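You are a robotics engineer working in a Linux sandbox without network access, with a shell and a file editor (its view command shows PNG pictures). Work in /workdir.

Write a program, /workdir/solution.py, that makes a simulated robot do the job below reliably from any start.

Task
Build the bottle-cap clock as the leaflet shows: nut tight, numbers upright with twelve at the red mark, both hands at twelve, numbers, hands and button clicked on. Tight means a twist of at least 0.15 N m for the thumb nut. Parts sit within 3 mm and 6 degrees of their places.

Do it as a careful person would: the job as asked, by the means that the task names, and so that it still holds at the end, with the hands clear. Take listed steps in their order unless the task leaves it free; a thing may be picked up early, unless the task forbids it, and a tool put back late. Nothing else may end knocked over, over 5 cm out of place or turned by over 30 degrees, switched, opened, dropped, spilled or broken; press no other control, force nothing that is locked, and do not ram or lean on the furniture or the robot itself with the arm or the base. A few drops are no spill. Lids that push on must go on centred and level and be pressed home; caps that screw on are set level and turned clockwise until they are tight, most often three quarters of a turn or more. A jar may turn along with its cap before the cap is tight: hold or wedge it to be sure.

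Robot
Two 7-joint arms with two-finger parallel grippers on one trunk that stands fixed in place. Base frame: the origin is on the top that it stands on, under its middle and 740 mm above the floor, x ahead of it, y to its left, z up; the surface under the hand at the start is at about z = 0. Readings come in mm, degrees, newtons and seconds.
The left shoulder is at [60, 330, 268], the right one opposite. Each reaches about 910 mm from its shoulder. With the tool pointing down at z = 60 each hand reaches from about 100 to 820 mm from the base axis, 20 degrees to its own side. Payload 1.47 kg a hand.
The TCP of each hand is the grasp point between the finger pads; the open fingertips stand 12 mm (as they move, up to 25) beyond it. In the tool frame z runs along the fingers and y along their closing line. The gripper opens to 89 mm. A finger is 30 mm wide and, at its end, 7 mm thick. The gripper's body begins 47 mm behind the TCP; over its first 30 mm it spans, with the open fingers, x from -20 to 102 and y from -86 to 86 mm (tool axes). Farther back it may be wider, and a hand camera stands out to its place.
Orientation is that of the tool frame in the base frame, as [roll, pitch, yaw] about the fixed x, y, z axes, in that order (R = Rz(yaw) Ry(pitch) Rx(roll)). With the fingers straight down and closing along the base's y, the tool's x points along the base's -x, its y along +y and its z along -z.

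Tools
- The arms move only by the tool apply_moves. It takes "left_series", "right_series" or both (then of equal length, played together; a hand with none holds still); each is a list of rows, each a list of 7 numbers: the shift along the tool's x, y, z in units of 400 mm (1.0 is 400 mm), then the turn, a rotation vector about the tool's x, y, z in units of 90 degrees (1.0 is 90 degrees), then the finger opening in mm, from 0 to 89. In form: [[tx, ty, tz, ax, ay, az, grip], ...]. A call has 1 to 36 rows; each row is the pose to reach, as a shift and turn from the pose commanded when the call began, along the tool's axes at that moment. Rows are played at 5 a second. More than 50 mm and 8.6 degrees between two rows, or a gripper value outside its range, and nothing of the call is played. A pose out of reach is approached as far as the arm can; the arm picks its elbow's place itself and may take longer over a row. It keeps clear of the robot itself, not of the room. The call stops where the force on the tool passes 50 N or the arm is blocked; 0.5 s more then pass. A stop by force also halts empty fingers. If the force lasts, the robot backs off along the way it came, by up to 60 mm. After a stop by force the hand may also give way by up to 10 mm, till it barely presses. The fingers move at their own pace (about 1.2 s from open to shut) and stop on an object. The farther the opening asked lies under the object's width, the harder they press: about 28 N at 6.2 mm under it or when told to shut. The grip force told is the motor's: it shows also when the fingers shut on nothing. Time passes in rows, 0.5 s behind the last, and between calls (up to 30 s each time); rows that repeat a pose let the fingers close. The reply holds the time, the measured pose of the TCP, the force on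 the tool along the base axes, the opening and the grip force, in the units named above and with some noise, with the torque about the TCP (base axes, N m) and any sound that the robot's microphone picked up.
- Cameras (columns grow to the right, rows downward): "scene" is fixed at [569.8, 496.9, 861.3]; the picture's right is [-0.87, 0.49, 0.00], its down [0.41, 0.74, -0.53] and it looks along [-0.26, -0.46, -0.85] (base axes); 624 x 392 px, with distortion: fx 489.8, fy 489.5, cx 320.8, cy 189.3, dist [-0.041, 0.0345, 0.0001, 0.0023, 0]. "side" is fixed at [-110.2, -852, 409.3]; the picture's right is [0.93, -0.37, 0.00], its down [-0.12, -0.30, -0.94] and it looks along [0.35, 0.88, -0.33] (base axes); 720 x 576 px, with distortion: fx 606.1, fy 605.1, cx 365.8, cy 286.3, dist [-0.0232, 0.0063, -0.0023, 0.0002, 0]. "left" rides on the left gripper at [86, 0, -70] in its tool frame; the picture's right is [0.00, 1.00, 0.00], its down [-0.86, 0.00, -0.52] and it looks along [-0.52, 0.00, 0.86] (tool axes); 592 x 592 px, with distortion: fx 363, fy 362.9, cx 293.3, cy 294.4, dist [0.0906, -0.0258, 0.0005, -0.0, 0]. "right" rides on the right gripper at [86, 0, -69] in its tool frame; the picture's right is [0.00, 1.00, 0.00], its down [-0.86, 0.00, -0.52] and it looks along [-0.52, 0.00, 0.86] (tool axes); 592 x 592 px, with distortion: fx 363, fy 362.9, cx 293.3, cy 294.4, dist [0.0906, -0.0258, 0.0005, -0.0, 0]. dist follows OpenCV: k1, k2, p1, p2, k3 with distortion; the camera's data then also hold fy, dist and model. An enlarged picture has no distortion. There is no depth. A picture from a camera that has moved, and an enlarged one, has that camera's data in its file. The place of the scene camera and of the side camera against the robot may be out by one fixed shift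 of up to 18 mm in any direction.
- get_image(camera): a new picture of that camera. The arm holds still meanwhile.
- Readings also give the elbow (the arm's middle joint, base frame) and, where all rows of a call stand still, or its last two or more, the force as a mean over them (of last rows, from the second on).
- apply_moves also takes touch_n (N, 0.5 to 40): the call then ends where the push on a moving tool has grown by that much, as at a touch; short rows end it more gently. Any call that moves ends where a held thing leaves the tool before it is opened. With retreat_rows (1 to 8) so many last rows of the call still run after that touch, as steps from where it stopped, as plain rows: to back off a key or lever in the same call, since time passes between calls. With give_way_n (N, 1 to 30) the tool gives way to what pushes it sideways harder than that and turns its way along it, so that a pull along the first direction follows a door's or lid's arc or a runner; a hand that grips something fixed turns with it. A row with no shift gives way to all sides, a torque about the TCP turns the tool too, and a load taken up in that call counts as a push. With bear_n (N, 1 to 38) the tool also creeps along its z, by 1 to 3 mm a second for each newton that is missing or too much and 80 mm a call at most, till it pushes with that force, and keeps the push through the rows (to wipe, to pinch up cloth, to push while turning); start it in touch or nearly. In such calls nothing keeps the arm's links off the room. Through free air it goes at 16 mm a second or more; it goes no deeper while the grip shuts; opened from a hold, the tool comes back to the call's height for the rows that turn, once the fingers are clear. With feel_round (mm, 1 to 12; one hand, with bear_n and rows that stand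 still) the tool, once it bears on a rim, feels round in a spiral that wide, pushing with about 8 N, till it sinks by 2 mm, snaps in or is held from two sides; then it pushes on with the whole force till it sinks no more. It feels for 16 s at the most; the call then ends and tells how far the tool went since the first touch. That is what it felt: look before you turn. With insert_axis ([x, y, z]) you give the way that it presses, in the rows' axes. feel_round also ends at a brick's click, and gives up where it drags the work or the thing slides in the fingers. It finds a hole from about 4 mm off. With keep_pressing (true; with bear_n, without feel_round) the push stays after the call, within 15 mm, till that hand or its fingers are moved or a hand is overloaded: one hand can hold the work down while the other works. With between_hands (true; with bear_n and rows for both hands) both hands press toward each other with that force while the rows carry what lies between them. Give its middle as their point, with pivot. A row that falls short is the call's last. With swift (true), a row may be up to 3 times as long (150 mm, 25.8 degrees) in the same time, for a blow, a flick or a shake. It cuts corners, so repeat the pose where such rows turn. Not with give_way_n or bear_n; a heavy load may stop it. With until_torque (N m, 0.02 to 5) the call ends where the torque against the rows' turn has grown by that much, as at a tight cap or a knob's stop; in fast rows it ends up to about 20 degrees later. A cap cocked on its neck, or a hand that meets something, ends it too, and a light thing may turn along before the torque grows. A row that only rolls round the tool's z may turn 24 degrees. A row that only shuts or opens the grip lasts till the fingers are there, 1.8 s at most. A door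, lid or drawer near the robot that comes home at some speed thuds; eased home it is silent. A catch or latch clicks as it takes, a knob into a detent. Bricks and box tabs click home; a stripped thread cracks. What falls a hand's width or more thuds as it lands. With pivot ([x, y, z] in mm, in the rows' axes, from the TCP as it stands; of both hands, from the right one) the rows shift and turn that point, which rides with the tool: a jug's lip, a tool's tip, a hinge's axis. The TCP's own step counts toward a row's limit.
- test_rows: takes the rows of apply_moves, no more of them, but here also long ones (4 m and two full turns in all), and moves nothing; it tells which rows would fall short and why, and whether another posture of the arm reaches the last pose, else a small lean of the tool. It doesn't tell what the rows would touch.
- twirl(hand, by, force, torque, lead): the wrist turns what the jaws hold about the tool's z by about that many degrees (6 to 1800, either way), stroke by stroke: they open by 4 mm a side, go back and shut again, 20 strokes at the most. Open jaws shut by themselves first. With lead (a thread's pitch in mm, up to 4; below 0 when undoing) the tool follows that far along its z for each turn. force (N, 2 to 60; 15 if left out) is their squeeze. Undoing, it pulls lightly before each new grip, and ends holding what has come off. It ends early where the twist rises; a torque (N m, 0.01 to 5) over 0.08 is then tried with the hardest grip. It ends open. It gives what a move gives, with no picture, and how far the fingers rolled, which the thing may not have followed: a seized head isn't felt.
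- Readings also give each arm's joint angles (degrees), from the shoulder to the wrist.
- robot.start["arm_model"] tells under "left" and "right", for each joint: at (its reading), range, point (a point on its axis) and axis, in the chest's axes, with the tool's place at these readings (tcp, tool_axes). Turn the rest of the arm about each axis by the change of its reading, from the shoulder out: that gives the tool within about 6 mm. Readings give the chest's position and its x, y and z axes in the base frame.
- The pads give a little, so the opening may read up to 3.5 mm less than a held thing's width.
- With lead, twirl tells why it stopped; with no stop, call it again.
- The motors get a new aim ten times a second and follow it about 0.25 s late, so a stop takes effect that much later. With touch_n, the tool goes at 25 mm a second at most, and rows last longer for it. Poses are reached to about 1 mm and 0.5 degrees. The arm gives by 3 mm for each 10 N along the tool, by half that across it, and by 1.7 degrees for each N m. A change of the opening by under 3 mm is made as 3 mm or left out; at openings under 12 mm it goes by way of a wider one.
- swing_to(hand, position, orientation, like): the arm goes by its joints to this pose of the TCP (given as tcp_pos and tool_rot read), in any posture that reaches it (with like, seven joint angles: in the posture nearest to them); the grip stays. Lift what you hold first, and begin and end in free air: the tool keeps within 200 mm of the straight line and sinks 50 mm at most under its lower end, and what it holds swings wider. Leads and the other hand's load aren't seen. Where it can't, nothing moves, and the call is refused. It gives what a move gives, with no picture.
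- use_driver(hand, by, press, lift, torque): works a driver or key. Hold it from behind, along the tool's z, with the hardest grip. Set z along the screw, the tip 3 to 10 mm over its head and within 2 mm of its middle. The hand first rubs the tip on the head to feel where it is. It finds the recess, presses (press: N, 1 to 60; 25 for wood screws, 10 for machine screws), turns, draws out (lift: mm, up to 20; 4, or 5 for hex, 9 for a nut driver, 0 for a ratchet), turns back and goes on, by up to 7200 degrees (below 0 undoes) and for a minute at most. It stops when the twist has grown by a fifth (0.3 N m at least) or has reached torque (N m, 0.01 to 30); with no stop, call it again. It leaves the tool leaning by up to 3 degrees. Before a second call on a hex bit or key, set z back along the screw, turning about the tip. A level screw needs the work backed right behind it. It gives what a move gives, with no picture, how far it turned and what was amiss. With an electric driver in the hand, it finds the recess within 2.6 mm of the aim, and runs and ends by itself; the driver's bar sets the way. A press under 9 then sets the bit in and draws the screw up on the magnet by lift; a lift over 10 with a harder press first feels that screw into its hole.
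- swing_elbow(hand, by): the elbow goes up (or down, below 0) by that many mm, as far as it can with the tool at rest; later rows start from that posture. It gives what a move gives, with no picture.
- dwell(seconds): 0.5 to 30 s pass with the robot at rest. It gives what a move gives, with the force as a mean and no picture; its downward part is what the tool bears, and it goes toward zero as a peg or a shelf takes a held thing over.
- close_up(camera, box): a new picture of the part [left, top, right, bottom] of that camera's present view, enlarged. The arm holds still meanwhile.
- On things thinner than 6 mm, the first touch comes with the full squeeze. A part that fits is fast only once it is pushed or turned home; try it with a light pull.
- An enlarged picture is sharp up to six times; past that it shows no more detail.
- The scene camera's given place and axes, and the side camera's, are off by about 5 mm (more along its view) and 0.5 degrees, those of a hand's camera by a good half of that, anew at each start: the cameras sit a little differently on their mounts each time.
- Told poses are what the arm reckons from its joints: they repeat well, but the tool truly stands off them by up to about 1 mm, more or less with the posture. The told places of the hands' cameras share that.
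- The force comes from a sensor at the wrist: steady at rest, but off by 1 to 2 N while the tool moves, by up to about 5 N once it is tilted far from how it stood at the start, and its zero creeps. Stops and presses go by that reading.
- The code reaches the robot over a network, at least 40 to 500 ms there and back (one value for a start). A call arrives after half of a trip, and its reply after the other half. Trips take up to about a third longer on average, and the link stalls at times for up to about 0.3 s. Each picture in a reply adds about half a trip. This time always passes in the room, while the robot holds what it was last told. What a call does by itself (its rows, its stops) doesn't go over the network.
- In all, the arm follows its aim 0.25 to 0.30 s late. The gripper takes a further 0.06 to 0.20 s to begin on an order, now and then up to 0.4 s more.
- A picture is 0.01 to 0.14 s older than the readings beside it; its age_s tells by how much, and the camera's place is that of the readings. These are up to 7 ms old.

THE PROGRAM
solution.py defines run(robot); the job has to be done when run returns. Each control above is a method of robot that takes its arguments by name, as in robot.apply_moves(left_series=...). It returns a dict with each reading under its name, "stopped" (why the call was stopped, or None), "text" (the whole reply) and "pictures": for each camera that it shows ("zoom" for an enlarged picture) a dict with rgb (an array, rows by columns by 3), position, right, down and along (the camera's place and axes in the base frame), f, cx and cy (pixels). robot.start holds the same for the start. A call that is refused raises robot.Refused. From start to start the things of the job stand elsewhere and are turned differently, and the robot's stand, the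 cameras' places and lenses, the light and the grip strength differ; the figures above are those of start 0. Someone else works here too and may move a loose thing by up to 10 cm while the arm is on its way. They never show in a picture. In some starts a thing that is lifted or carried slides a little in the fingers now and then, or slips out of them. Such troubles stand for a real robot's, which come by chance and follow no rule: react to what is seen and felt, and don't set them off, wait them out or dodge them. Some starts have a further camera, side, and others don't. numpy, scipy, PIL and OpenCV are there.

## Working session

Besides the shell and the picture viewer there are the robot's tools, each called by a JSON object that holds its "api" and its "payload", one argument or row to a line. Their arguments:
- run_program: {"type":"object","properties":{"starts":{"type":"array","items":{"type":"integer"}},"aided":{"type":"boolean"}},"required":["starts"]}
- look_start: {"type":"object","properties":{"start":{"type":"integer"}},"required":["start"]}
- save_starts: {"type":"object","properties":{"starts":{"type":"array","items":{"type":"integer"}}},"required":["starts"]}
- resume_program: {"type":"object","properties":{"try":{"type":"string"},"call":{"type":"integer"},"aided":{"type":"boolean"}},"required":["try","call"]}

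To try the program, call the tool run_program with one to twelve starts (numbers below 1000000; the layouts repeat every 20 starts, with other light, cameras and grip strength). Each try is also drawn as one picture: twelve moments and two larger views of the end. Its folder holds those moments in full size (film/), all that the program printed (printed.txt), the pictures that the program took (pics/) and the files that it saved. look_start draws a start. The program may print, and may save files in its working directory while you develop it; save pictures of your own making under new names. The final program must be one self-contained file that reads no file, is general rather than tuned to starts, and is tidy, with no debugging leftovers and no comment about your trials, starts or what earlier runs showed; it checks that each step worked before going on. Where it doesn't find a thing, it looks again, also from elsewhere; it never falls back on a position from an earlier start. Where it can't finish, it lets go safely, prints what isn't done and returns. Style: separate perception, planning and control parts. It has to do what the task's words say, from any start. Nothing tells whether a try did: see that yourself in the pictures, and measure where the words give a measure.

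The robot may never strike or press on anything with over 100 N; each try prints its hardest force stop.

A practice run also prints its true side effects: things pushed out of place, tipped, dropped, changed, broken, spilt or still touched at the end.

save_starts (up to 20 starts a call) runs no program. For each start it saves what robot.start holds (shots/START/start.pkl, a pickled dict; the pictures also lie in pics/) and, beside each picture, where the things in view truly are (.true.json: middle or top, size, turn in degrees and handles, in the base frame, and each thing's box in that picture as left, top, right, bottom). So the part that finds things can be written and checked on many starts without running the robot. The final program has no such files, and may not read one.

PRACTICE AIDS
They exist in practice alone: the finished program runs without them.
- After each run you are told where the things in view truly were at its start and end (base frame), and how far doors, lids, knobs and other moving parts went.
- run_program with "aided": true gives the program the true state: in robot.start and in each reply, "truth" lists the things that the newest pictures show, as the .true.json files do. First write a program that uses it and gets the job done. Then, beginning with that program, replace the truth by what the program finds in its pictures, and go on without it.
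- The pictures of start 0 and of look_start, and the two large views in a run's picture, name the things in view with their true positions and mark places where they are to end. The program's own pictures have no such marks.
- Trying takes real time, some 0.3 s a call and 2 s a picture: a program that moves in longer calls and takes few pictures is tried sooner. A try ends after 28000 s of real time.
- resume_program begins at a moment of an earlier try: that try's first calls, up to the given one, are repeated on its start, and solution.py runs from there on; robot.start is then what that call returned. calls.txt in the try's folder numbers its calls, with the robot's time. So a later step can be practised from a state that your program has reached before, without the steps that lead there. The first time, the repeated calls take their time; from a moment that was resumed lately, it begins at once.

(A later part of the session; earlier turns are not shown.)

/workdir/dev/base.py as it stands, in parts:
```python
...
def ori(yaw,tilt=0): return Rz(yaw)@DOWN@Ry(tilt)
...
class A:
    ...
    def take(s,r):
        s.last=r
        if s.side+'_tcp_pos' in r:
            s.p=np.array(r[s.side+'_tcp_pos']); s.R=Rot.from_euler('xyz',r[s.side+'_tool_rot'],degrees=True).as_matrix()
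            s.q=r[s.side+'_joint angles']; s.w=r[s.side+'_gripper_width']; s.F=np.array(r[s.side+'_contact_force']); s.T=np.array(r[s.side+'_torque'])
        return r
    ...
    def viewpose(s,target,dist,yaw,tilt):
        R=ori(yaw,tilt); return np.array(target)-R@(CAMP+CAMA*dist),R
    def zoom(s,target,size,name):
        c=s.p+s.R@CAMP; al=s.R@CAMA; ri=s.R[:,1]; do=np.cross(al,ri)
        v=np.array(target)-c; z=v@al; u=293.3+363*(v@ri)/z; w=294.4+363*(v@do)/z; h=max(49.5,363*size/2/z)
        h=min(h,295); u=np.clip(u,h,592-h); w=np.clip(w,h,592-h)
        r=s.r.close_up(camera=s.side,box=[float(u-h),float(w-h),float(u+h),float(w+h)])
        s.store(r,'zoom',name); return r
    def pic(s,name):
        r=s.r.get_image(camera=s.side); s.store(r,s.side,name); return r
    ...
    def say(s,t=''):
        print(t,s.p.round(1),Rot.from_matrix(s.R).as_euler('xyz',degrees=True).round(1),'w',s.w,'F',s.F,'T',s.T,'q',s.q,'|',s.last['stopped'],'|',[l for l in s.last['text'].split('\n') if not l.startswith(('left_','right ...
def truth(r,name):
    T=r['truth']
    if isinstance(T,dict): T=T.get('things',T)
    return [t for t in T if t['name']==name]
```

View /workdir/tmp/s1.png

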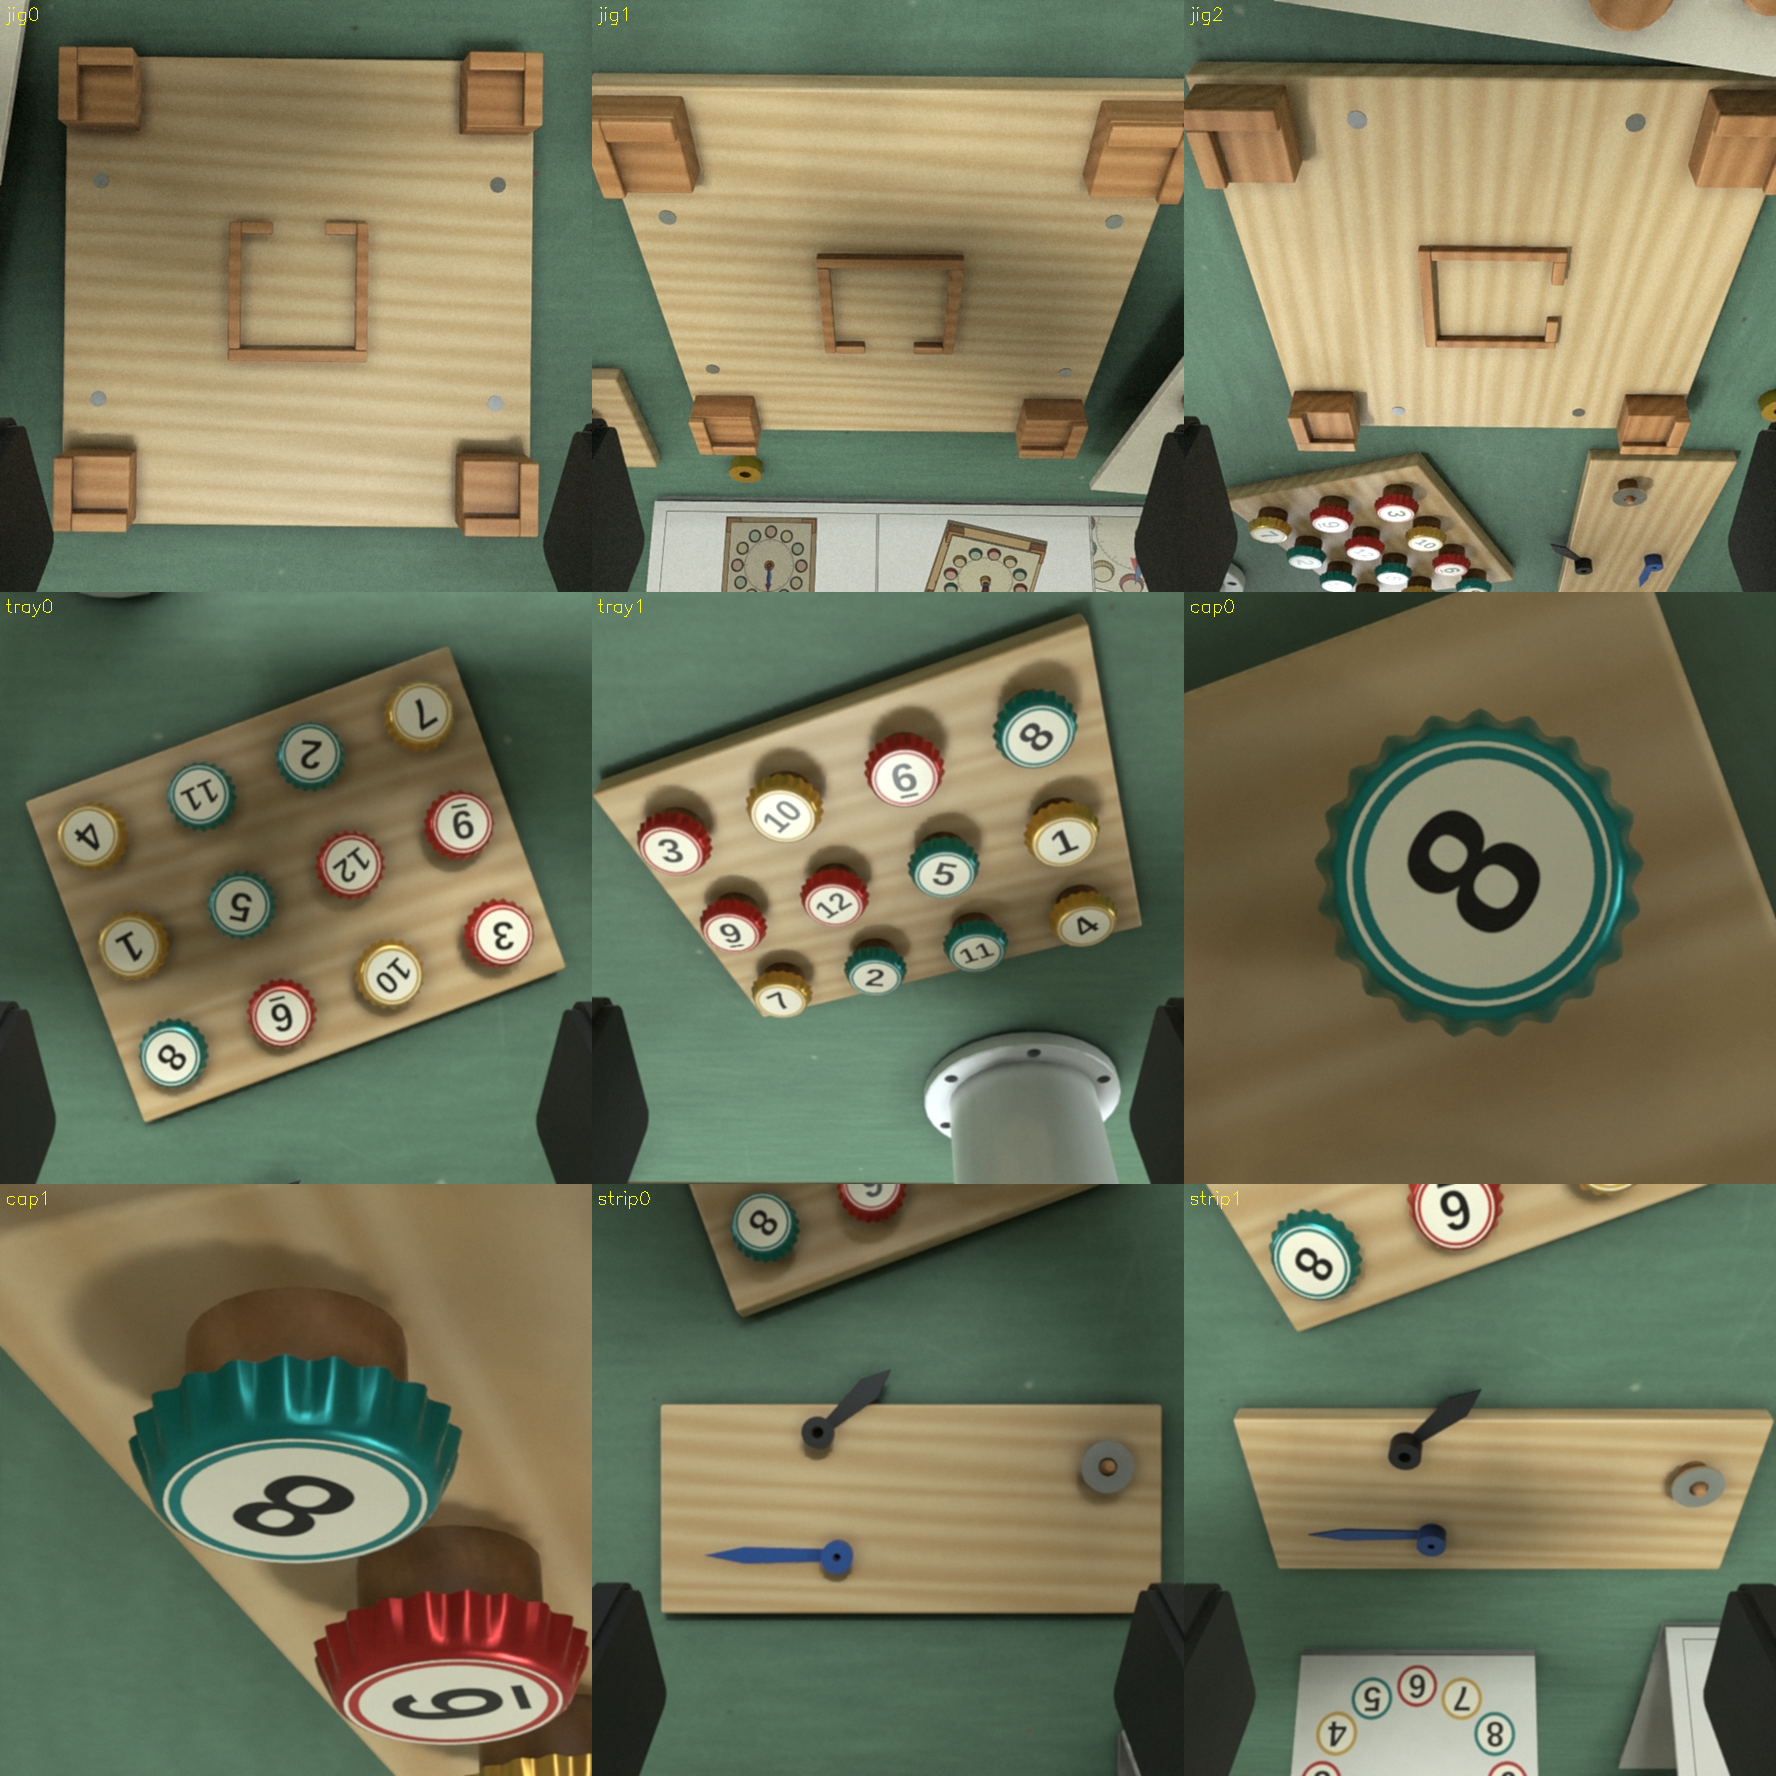

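View /workdir/tmp/s.png

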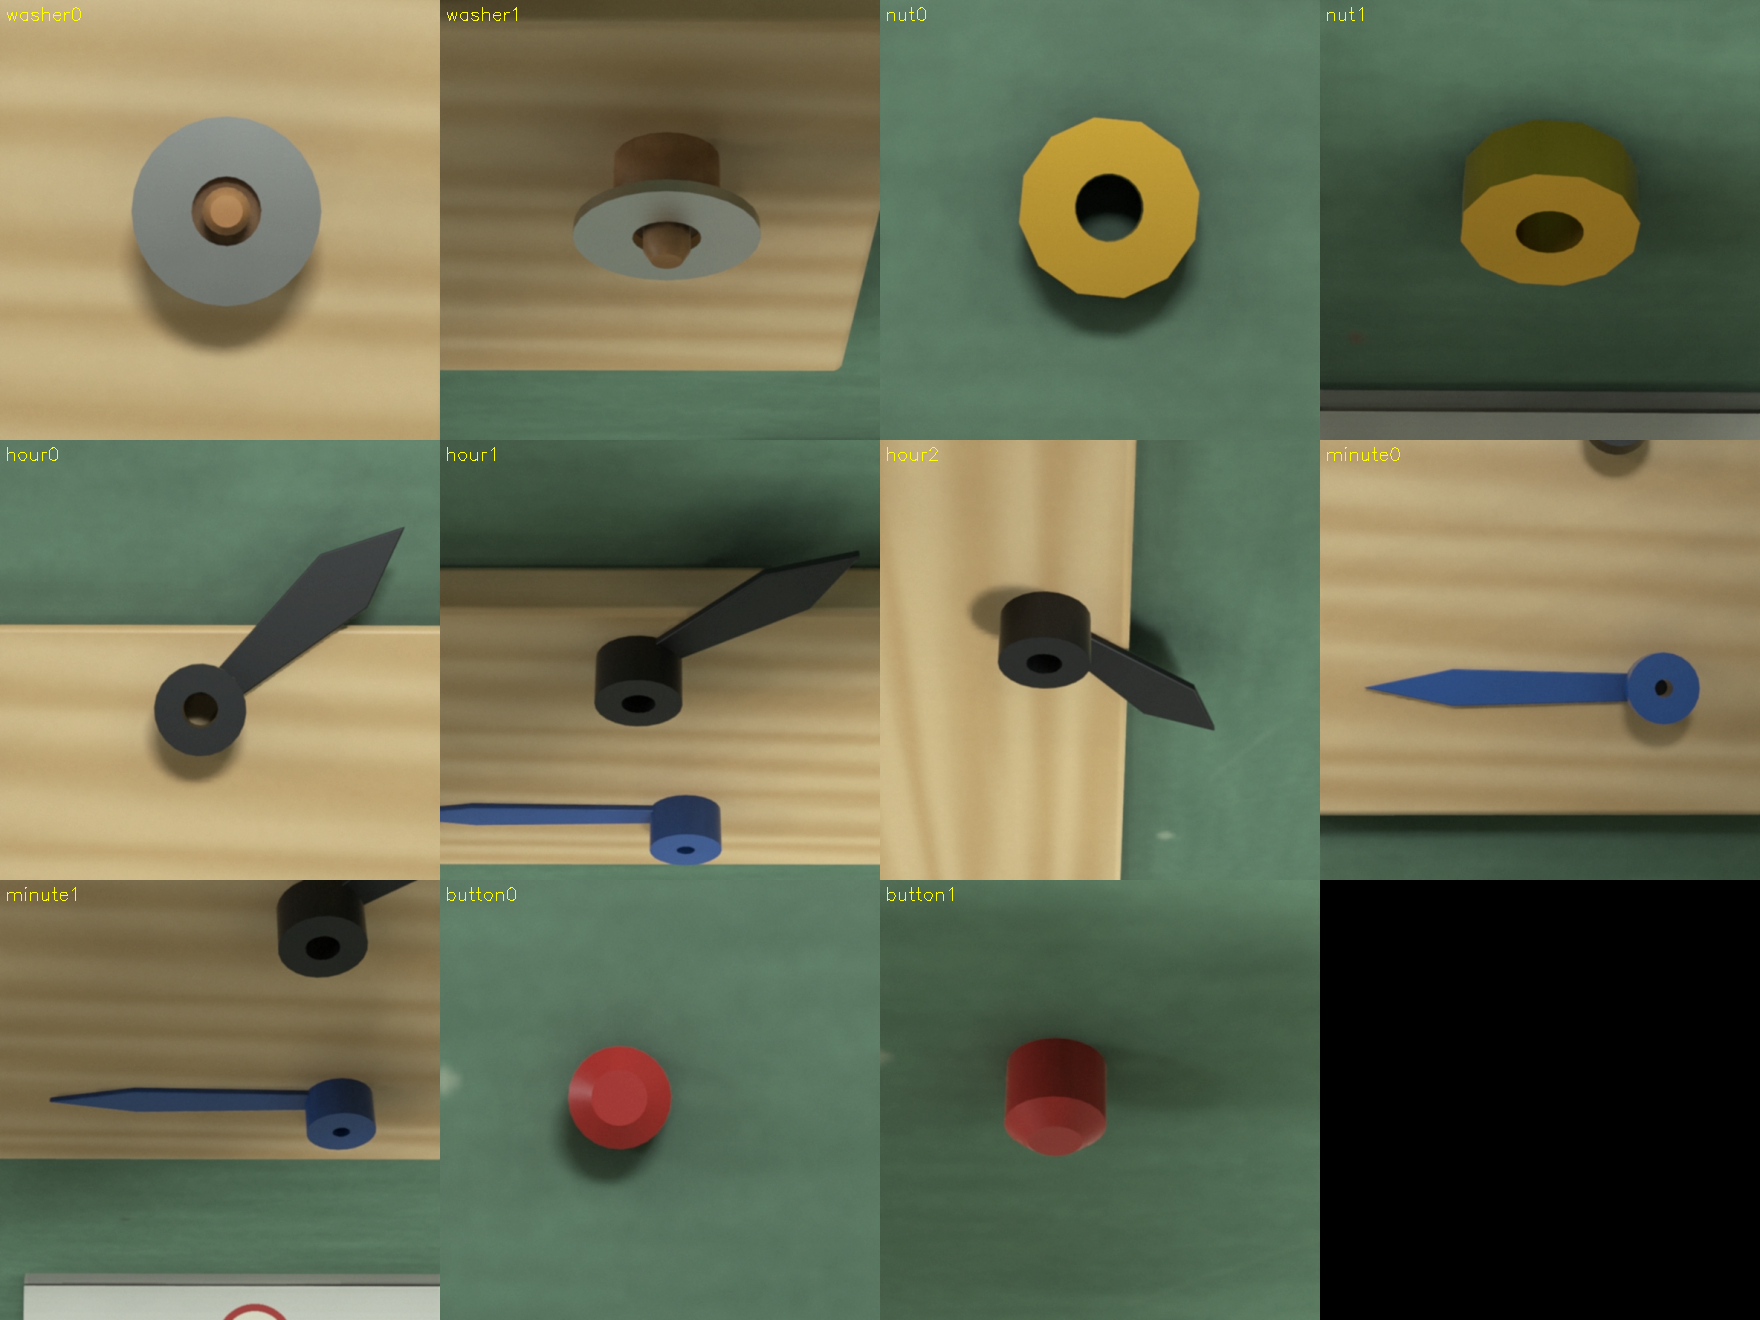

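```bash
cd /workdir; cat >> dev/base.py <<'EOF'
class Kin:
    def __init__(s,start,side):
        m=start['arm_model'][side]; C=np.array(start['chest axes']).T; c=np.array(start['chest position'])
        s.at=np.array(m['at']); s.lim=np.array(m['range']); s.pt=np.array(m['point'])@C.T+c
        s.ax=np.array(m['axis'])@C.T; s.ax/=np.linalg.norm(s.ax,axis=1)[:,None]
        s.p0=C@np.array(m['tcp'])+c; s.R0=Rot.from_matrix(C@np.array(m['tool_axes']).T).as_matrix()
    def fk(s,q):
        Rs=Rot.from_rotvec(s.ax*np.radians(q-s.at)[:,None]).as_matrix()
        R=np.eye(3); t=np.zeros(3); P=[];X=[]
        for i in range(7):
            P.append(R@s.pt[i]+t); X.append(R@s.ax[i])
            t=t+R@(s.pt[i]-Rs[i]@s.pt[i]); R=R@Rs[i]
        return R@s.p0+t,R@s.R0,np.array(P),np.array(X)
    def ik(s,p,R):
        d=np.array(p)-s.pt[0]; az=math.degrees(math.atan2(d[1],d[0])); sg=s.ax[0,2]
        q=np.array([az*sg,0,0,80,0,80,0.])
        _,R1,_,X=s.fk(q); a=math.degrees(math.atan2(R[1,0],R[0,0])-math.atan2(R1[1,0],R1[0,0]))
        q[6]=np.clip(((a+180)%360-180)*np.sign(X[6,2]),-170,170)
        for it in range(100):
            p1,R1,P,X=s.fk(q)
            e=np.r_[(p-p1)/300,Rot.from_matrix(R@R1.T).as_rotvec()]
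            J=np.vstack([np.cross(X,p1-P).T/300,X.T])
            Ji=J.T@np.linalg.inv(J@J.T+1e-4*np.eye(6))
            z=np.zeros(7); z[2]=-0.3*math.radians(q[2]); z[6]=-0.5*math.radians(q[6]-np.clip(q[6],-160,160))
            dq=Ji@e+(z-Ji@(J@z) if it<90 else 0); dq*=min(1,0.4/np.abs(dq).max())
            q=np.clip(q+np.degrees(dq),s.lim[:,0]+3,s.lim[:,1]-3)
        return q,np.linalg.norm(e)*300
def swing(a,p,R):
    if not hasattr(a,'kin'): a.kin=Kin(a.r.start,a.side)
    q,e=a.kin.ik(np.array(p,float),R)
    try:
        a.swing(p,R,like=[float(x) for x in q]); a.take(a.r.dwell(seconds=0.5)); return True
    except a.r.Refused as ex:
        print('refused',a.side,np.round(p),q.round(),e,ex); return False
EOF
cat > dev/e2.py <<'EOF'
def run(robot):
    L=A(robot,'left'); R=A(robot,'right')
    w=np.array(truth(robot.start,'steel washer')[0]['centre']); caps=np.array([t['centre'] for t in truth(robot.start,'number cap')])
    swing(L,*L.viewpose([300,380,0],520,180-20,31)); 
    swing(R,*R.viewpose([300,-400,0],520,180+20,31)); 
    L.pic('sl'); R.pic('sr'); L.say(); R.say()
    swing(L,*L.viewpose([300,30,0],520,180,31)); L.pic('sm')
    swing(L,[200,600,300],ori(100))
    t=w+[10,-110,-10]
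    swing(R,*R.viewpose(t,330,180,31)); R.zoom(t,400,'strip0'); R.say()
    swing(R,*R.viewpose(t,300,180,-10)); R.zoom(t,330,'strip1'); R.say()
    t=caps.mean(0)
    swing(R,*R.viewpose(t,300,-90,31)); R.zoom(t,240,'tray'); R.say()
EOF
cat dev/base.py dev/e2.py > solution.py
```

```text
(no output)
```

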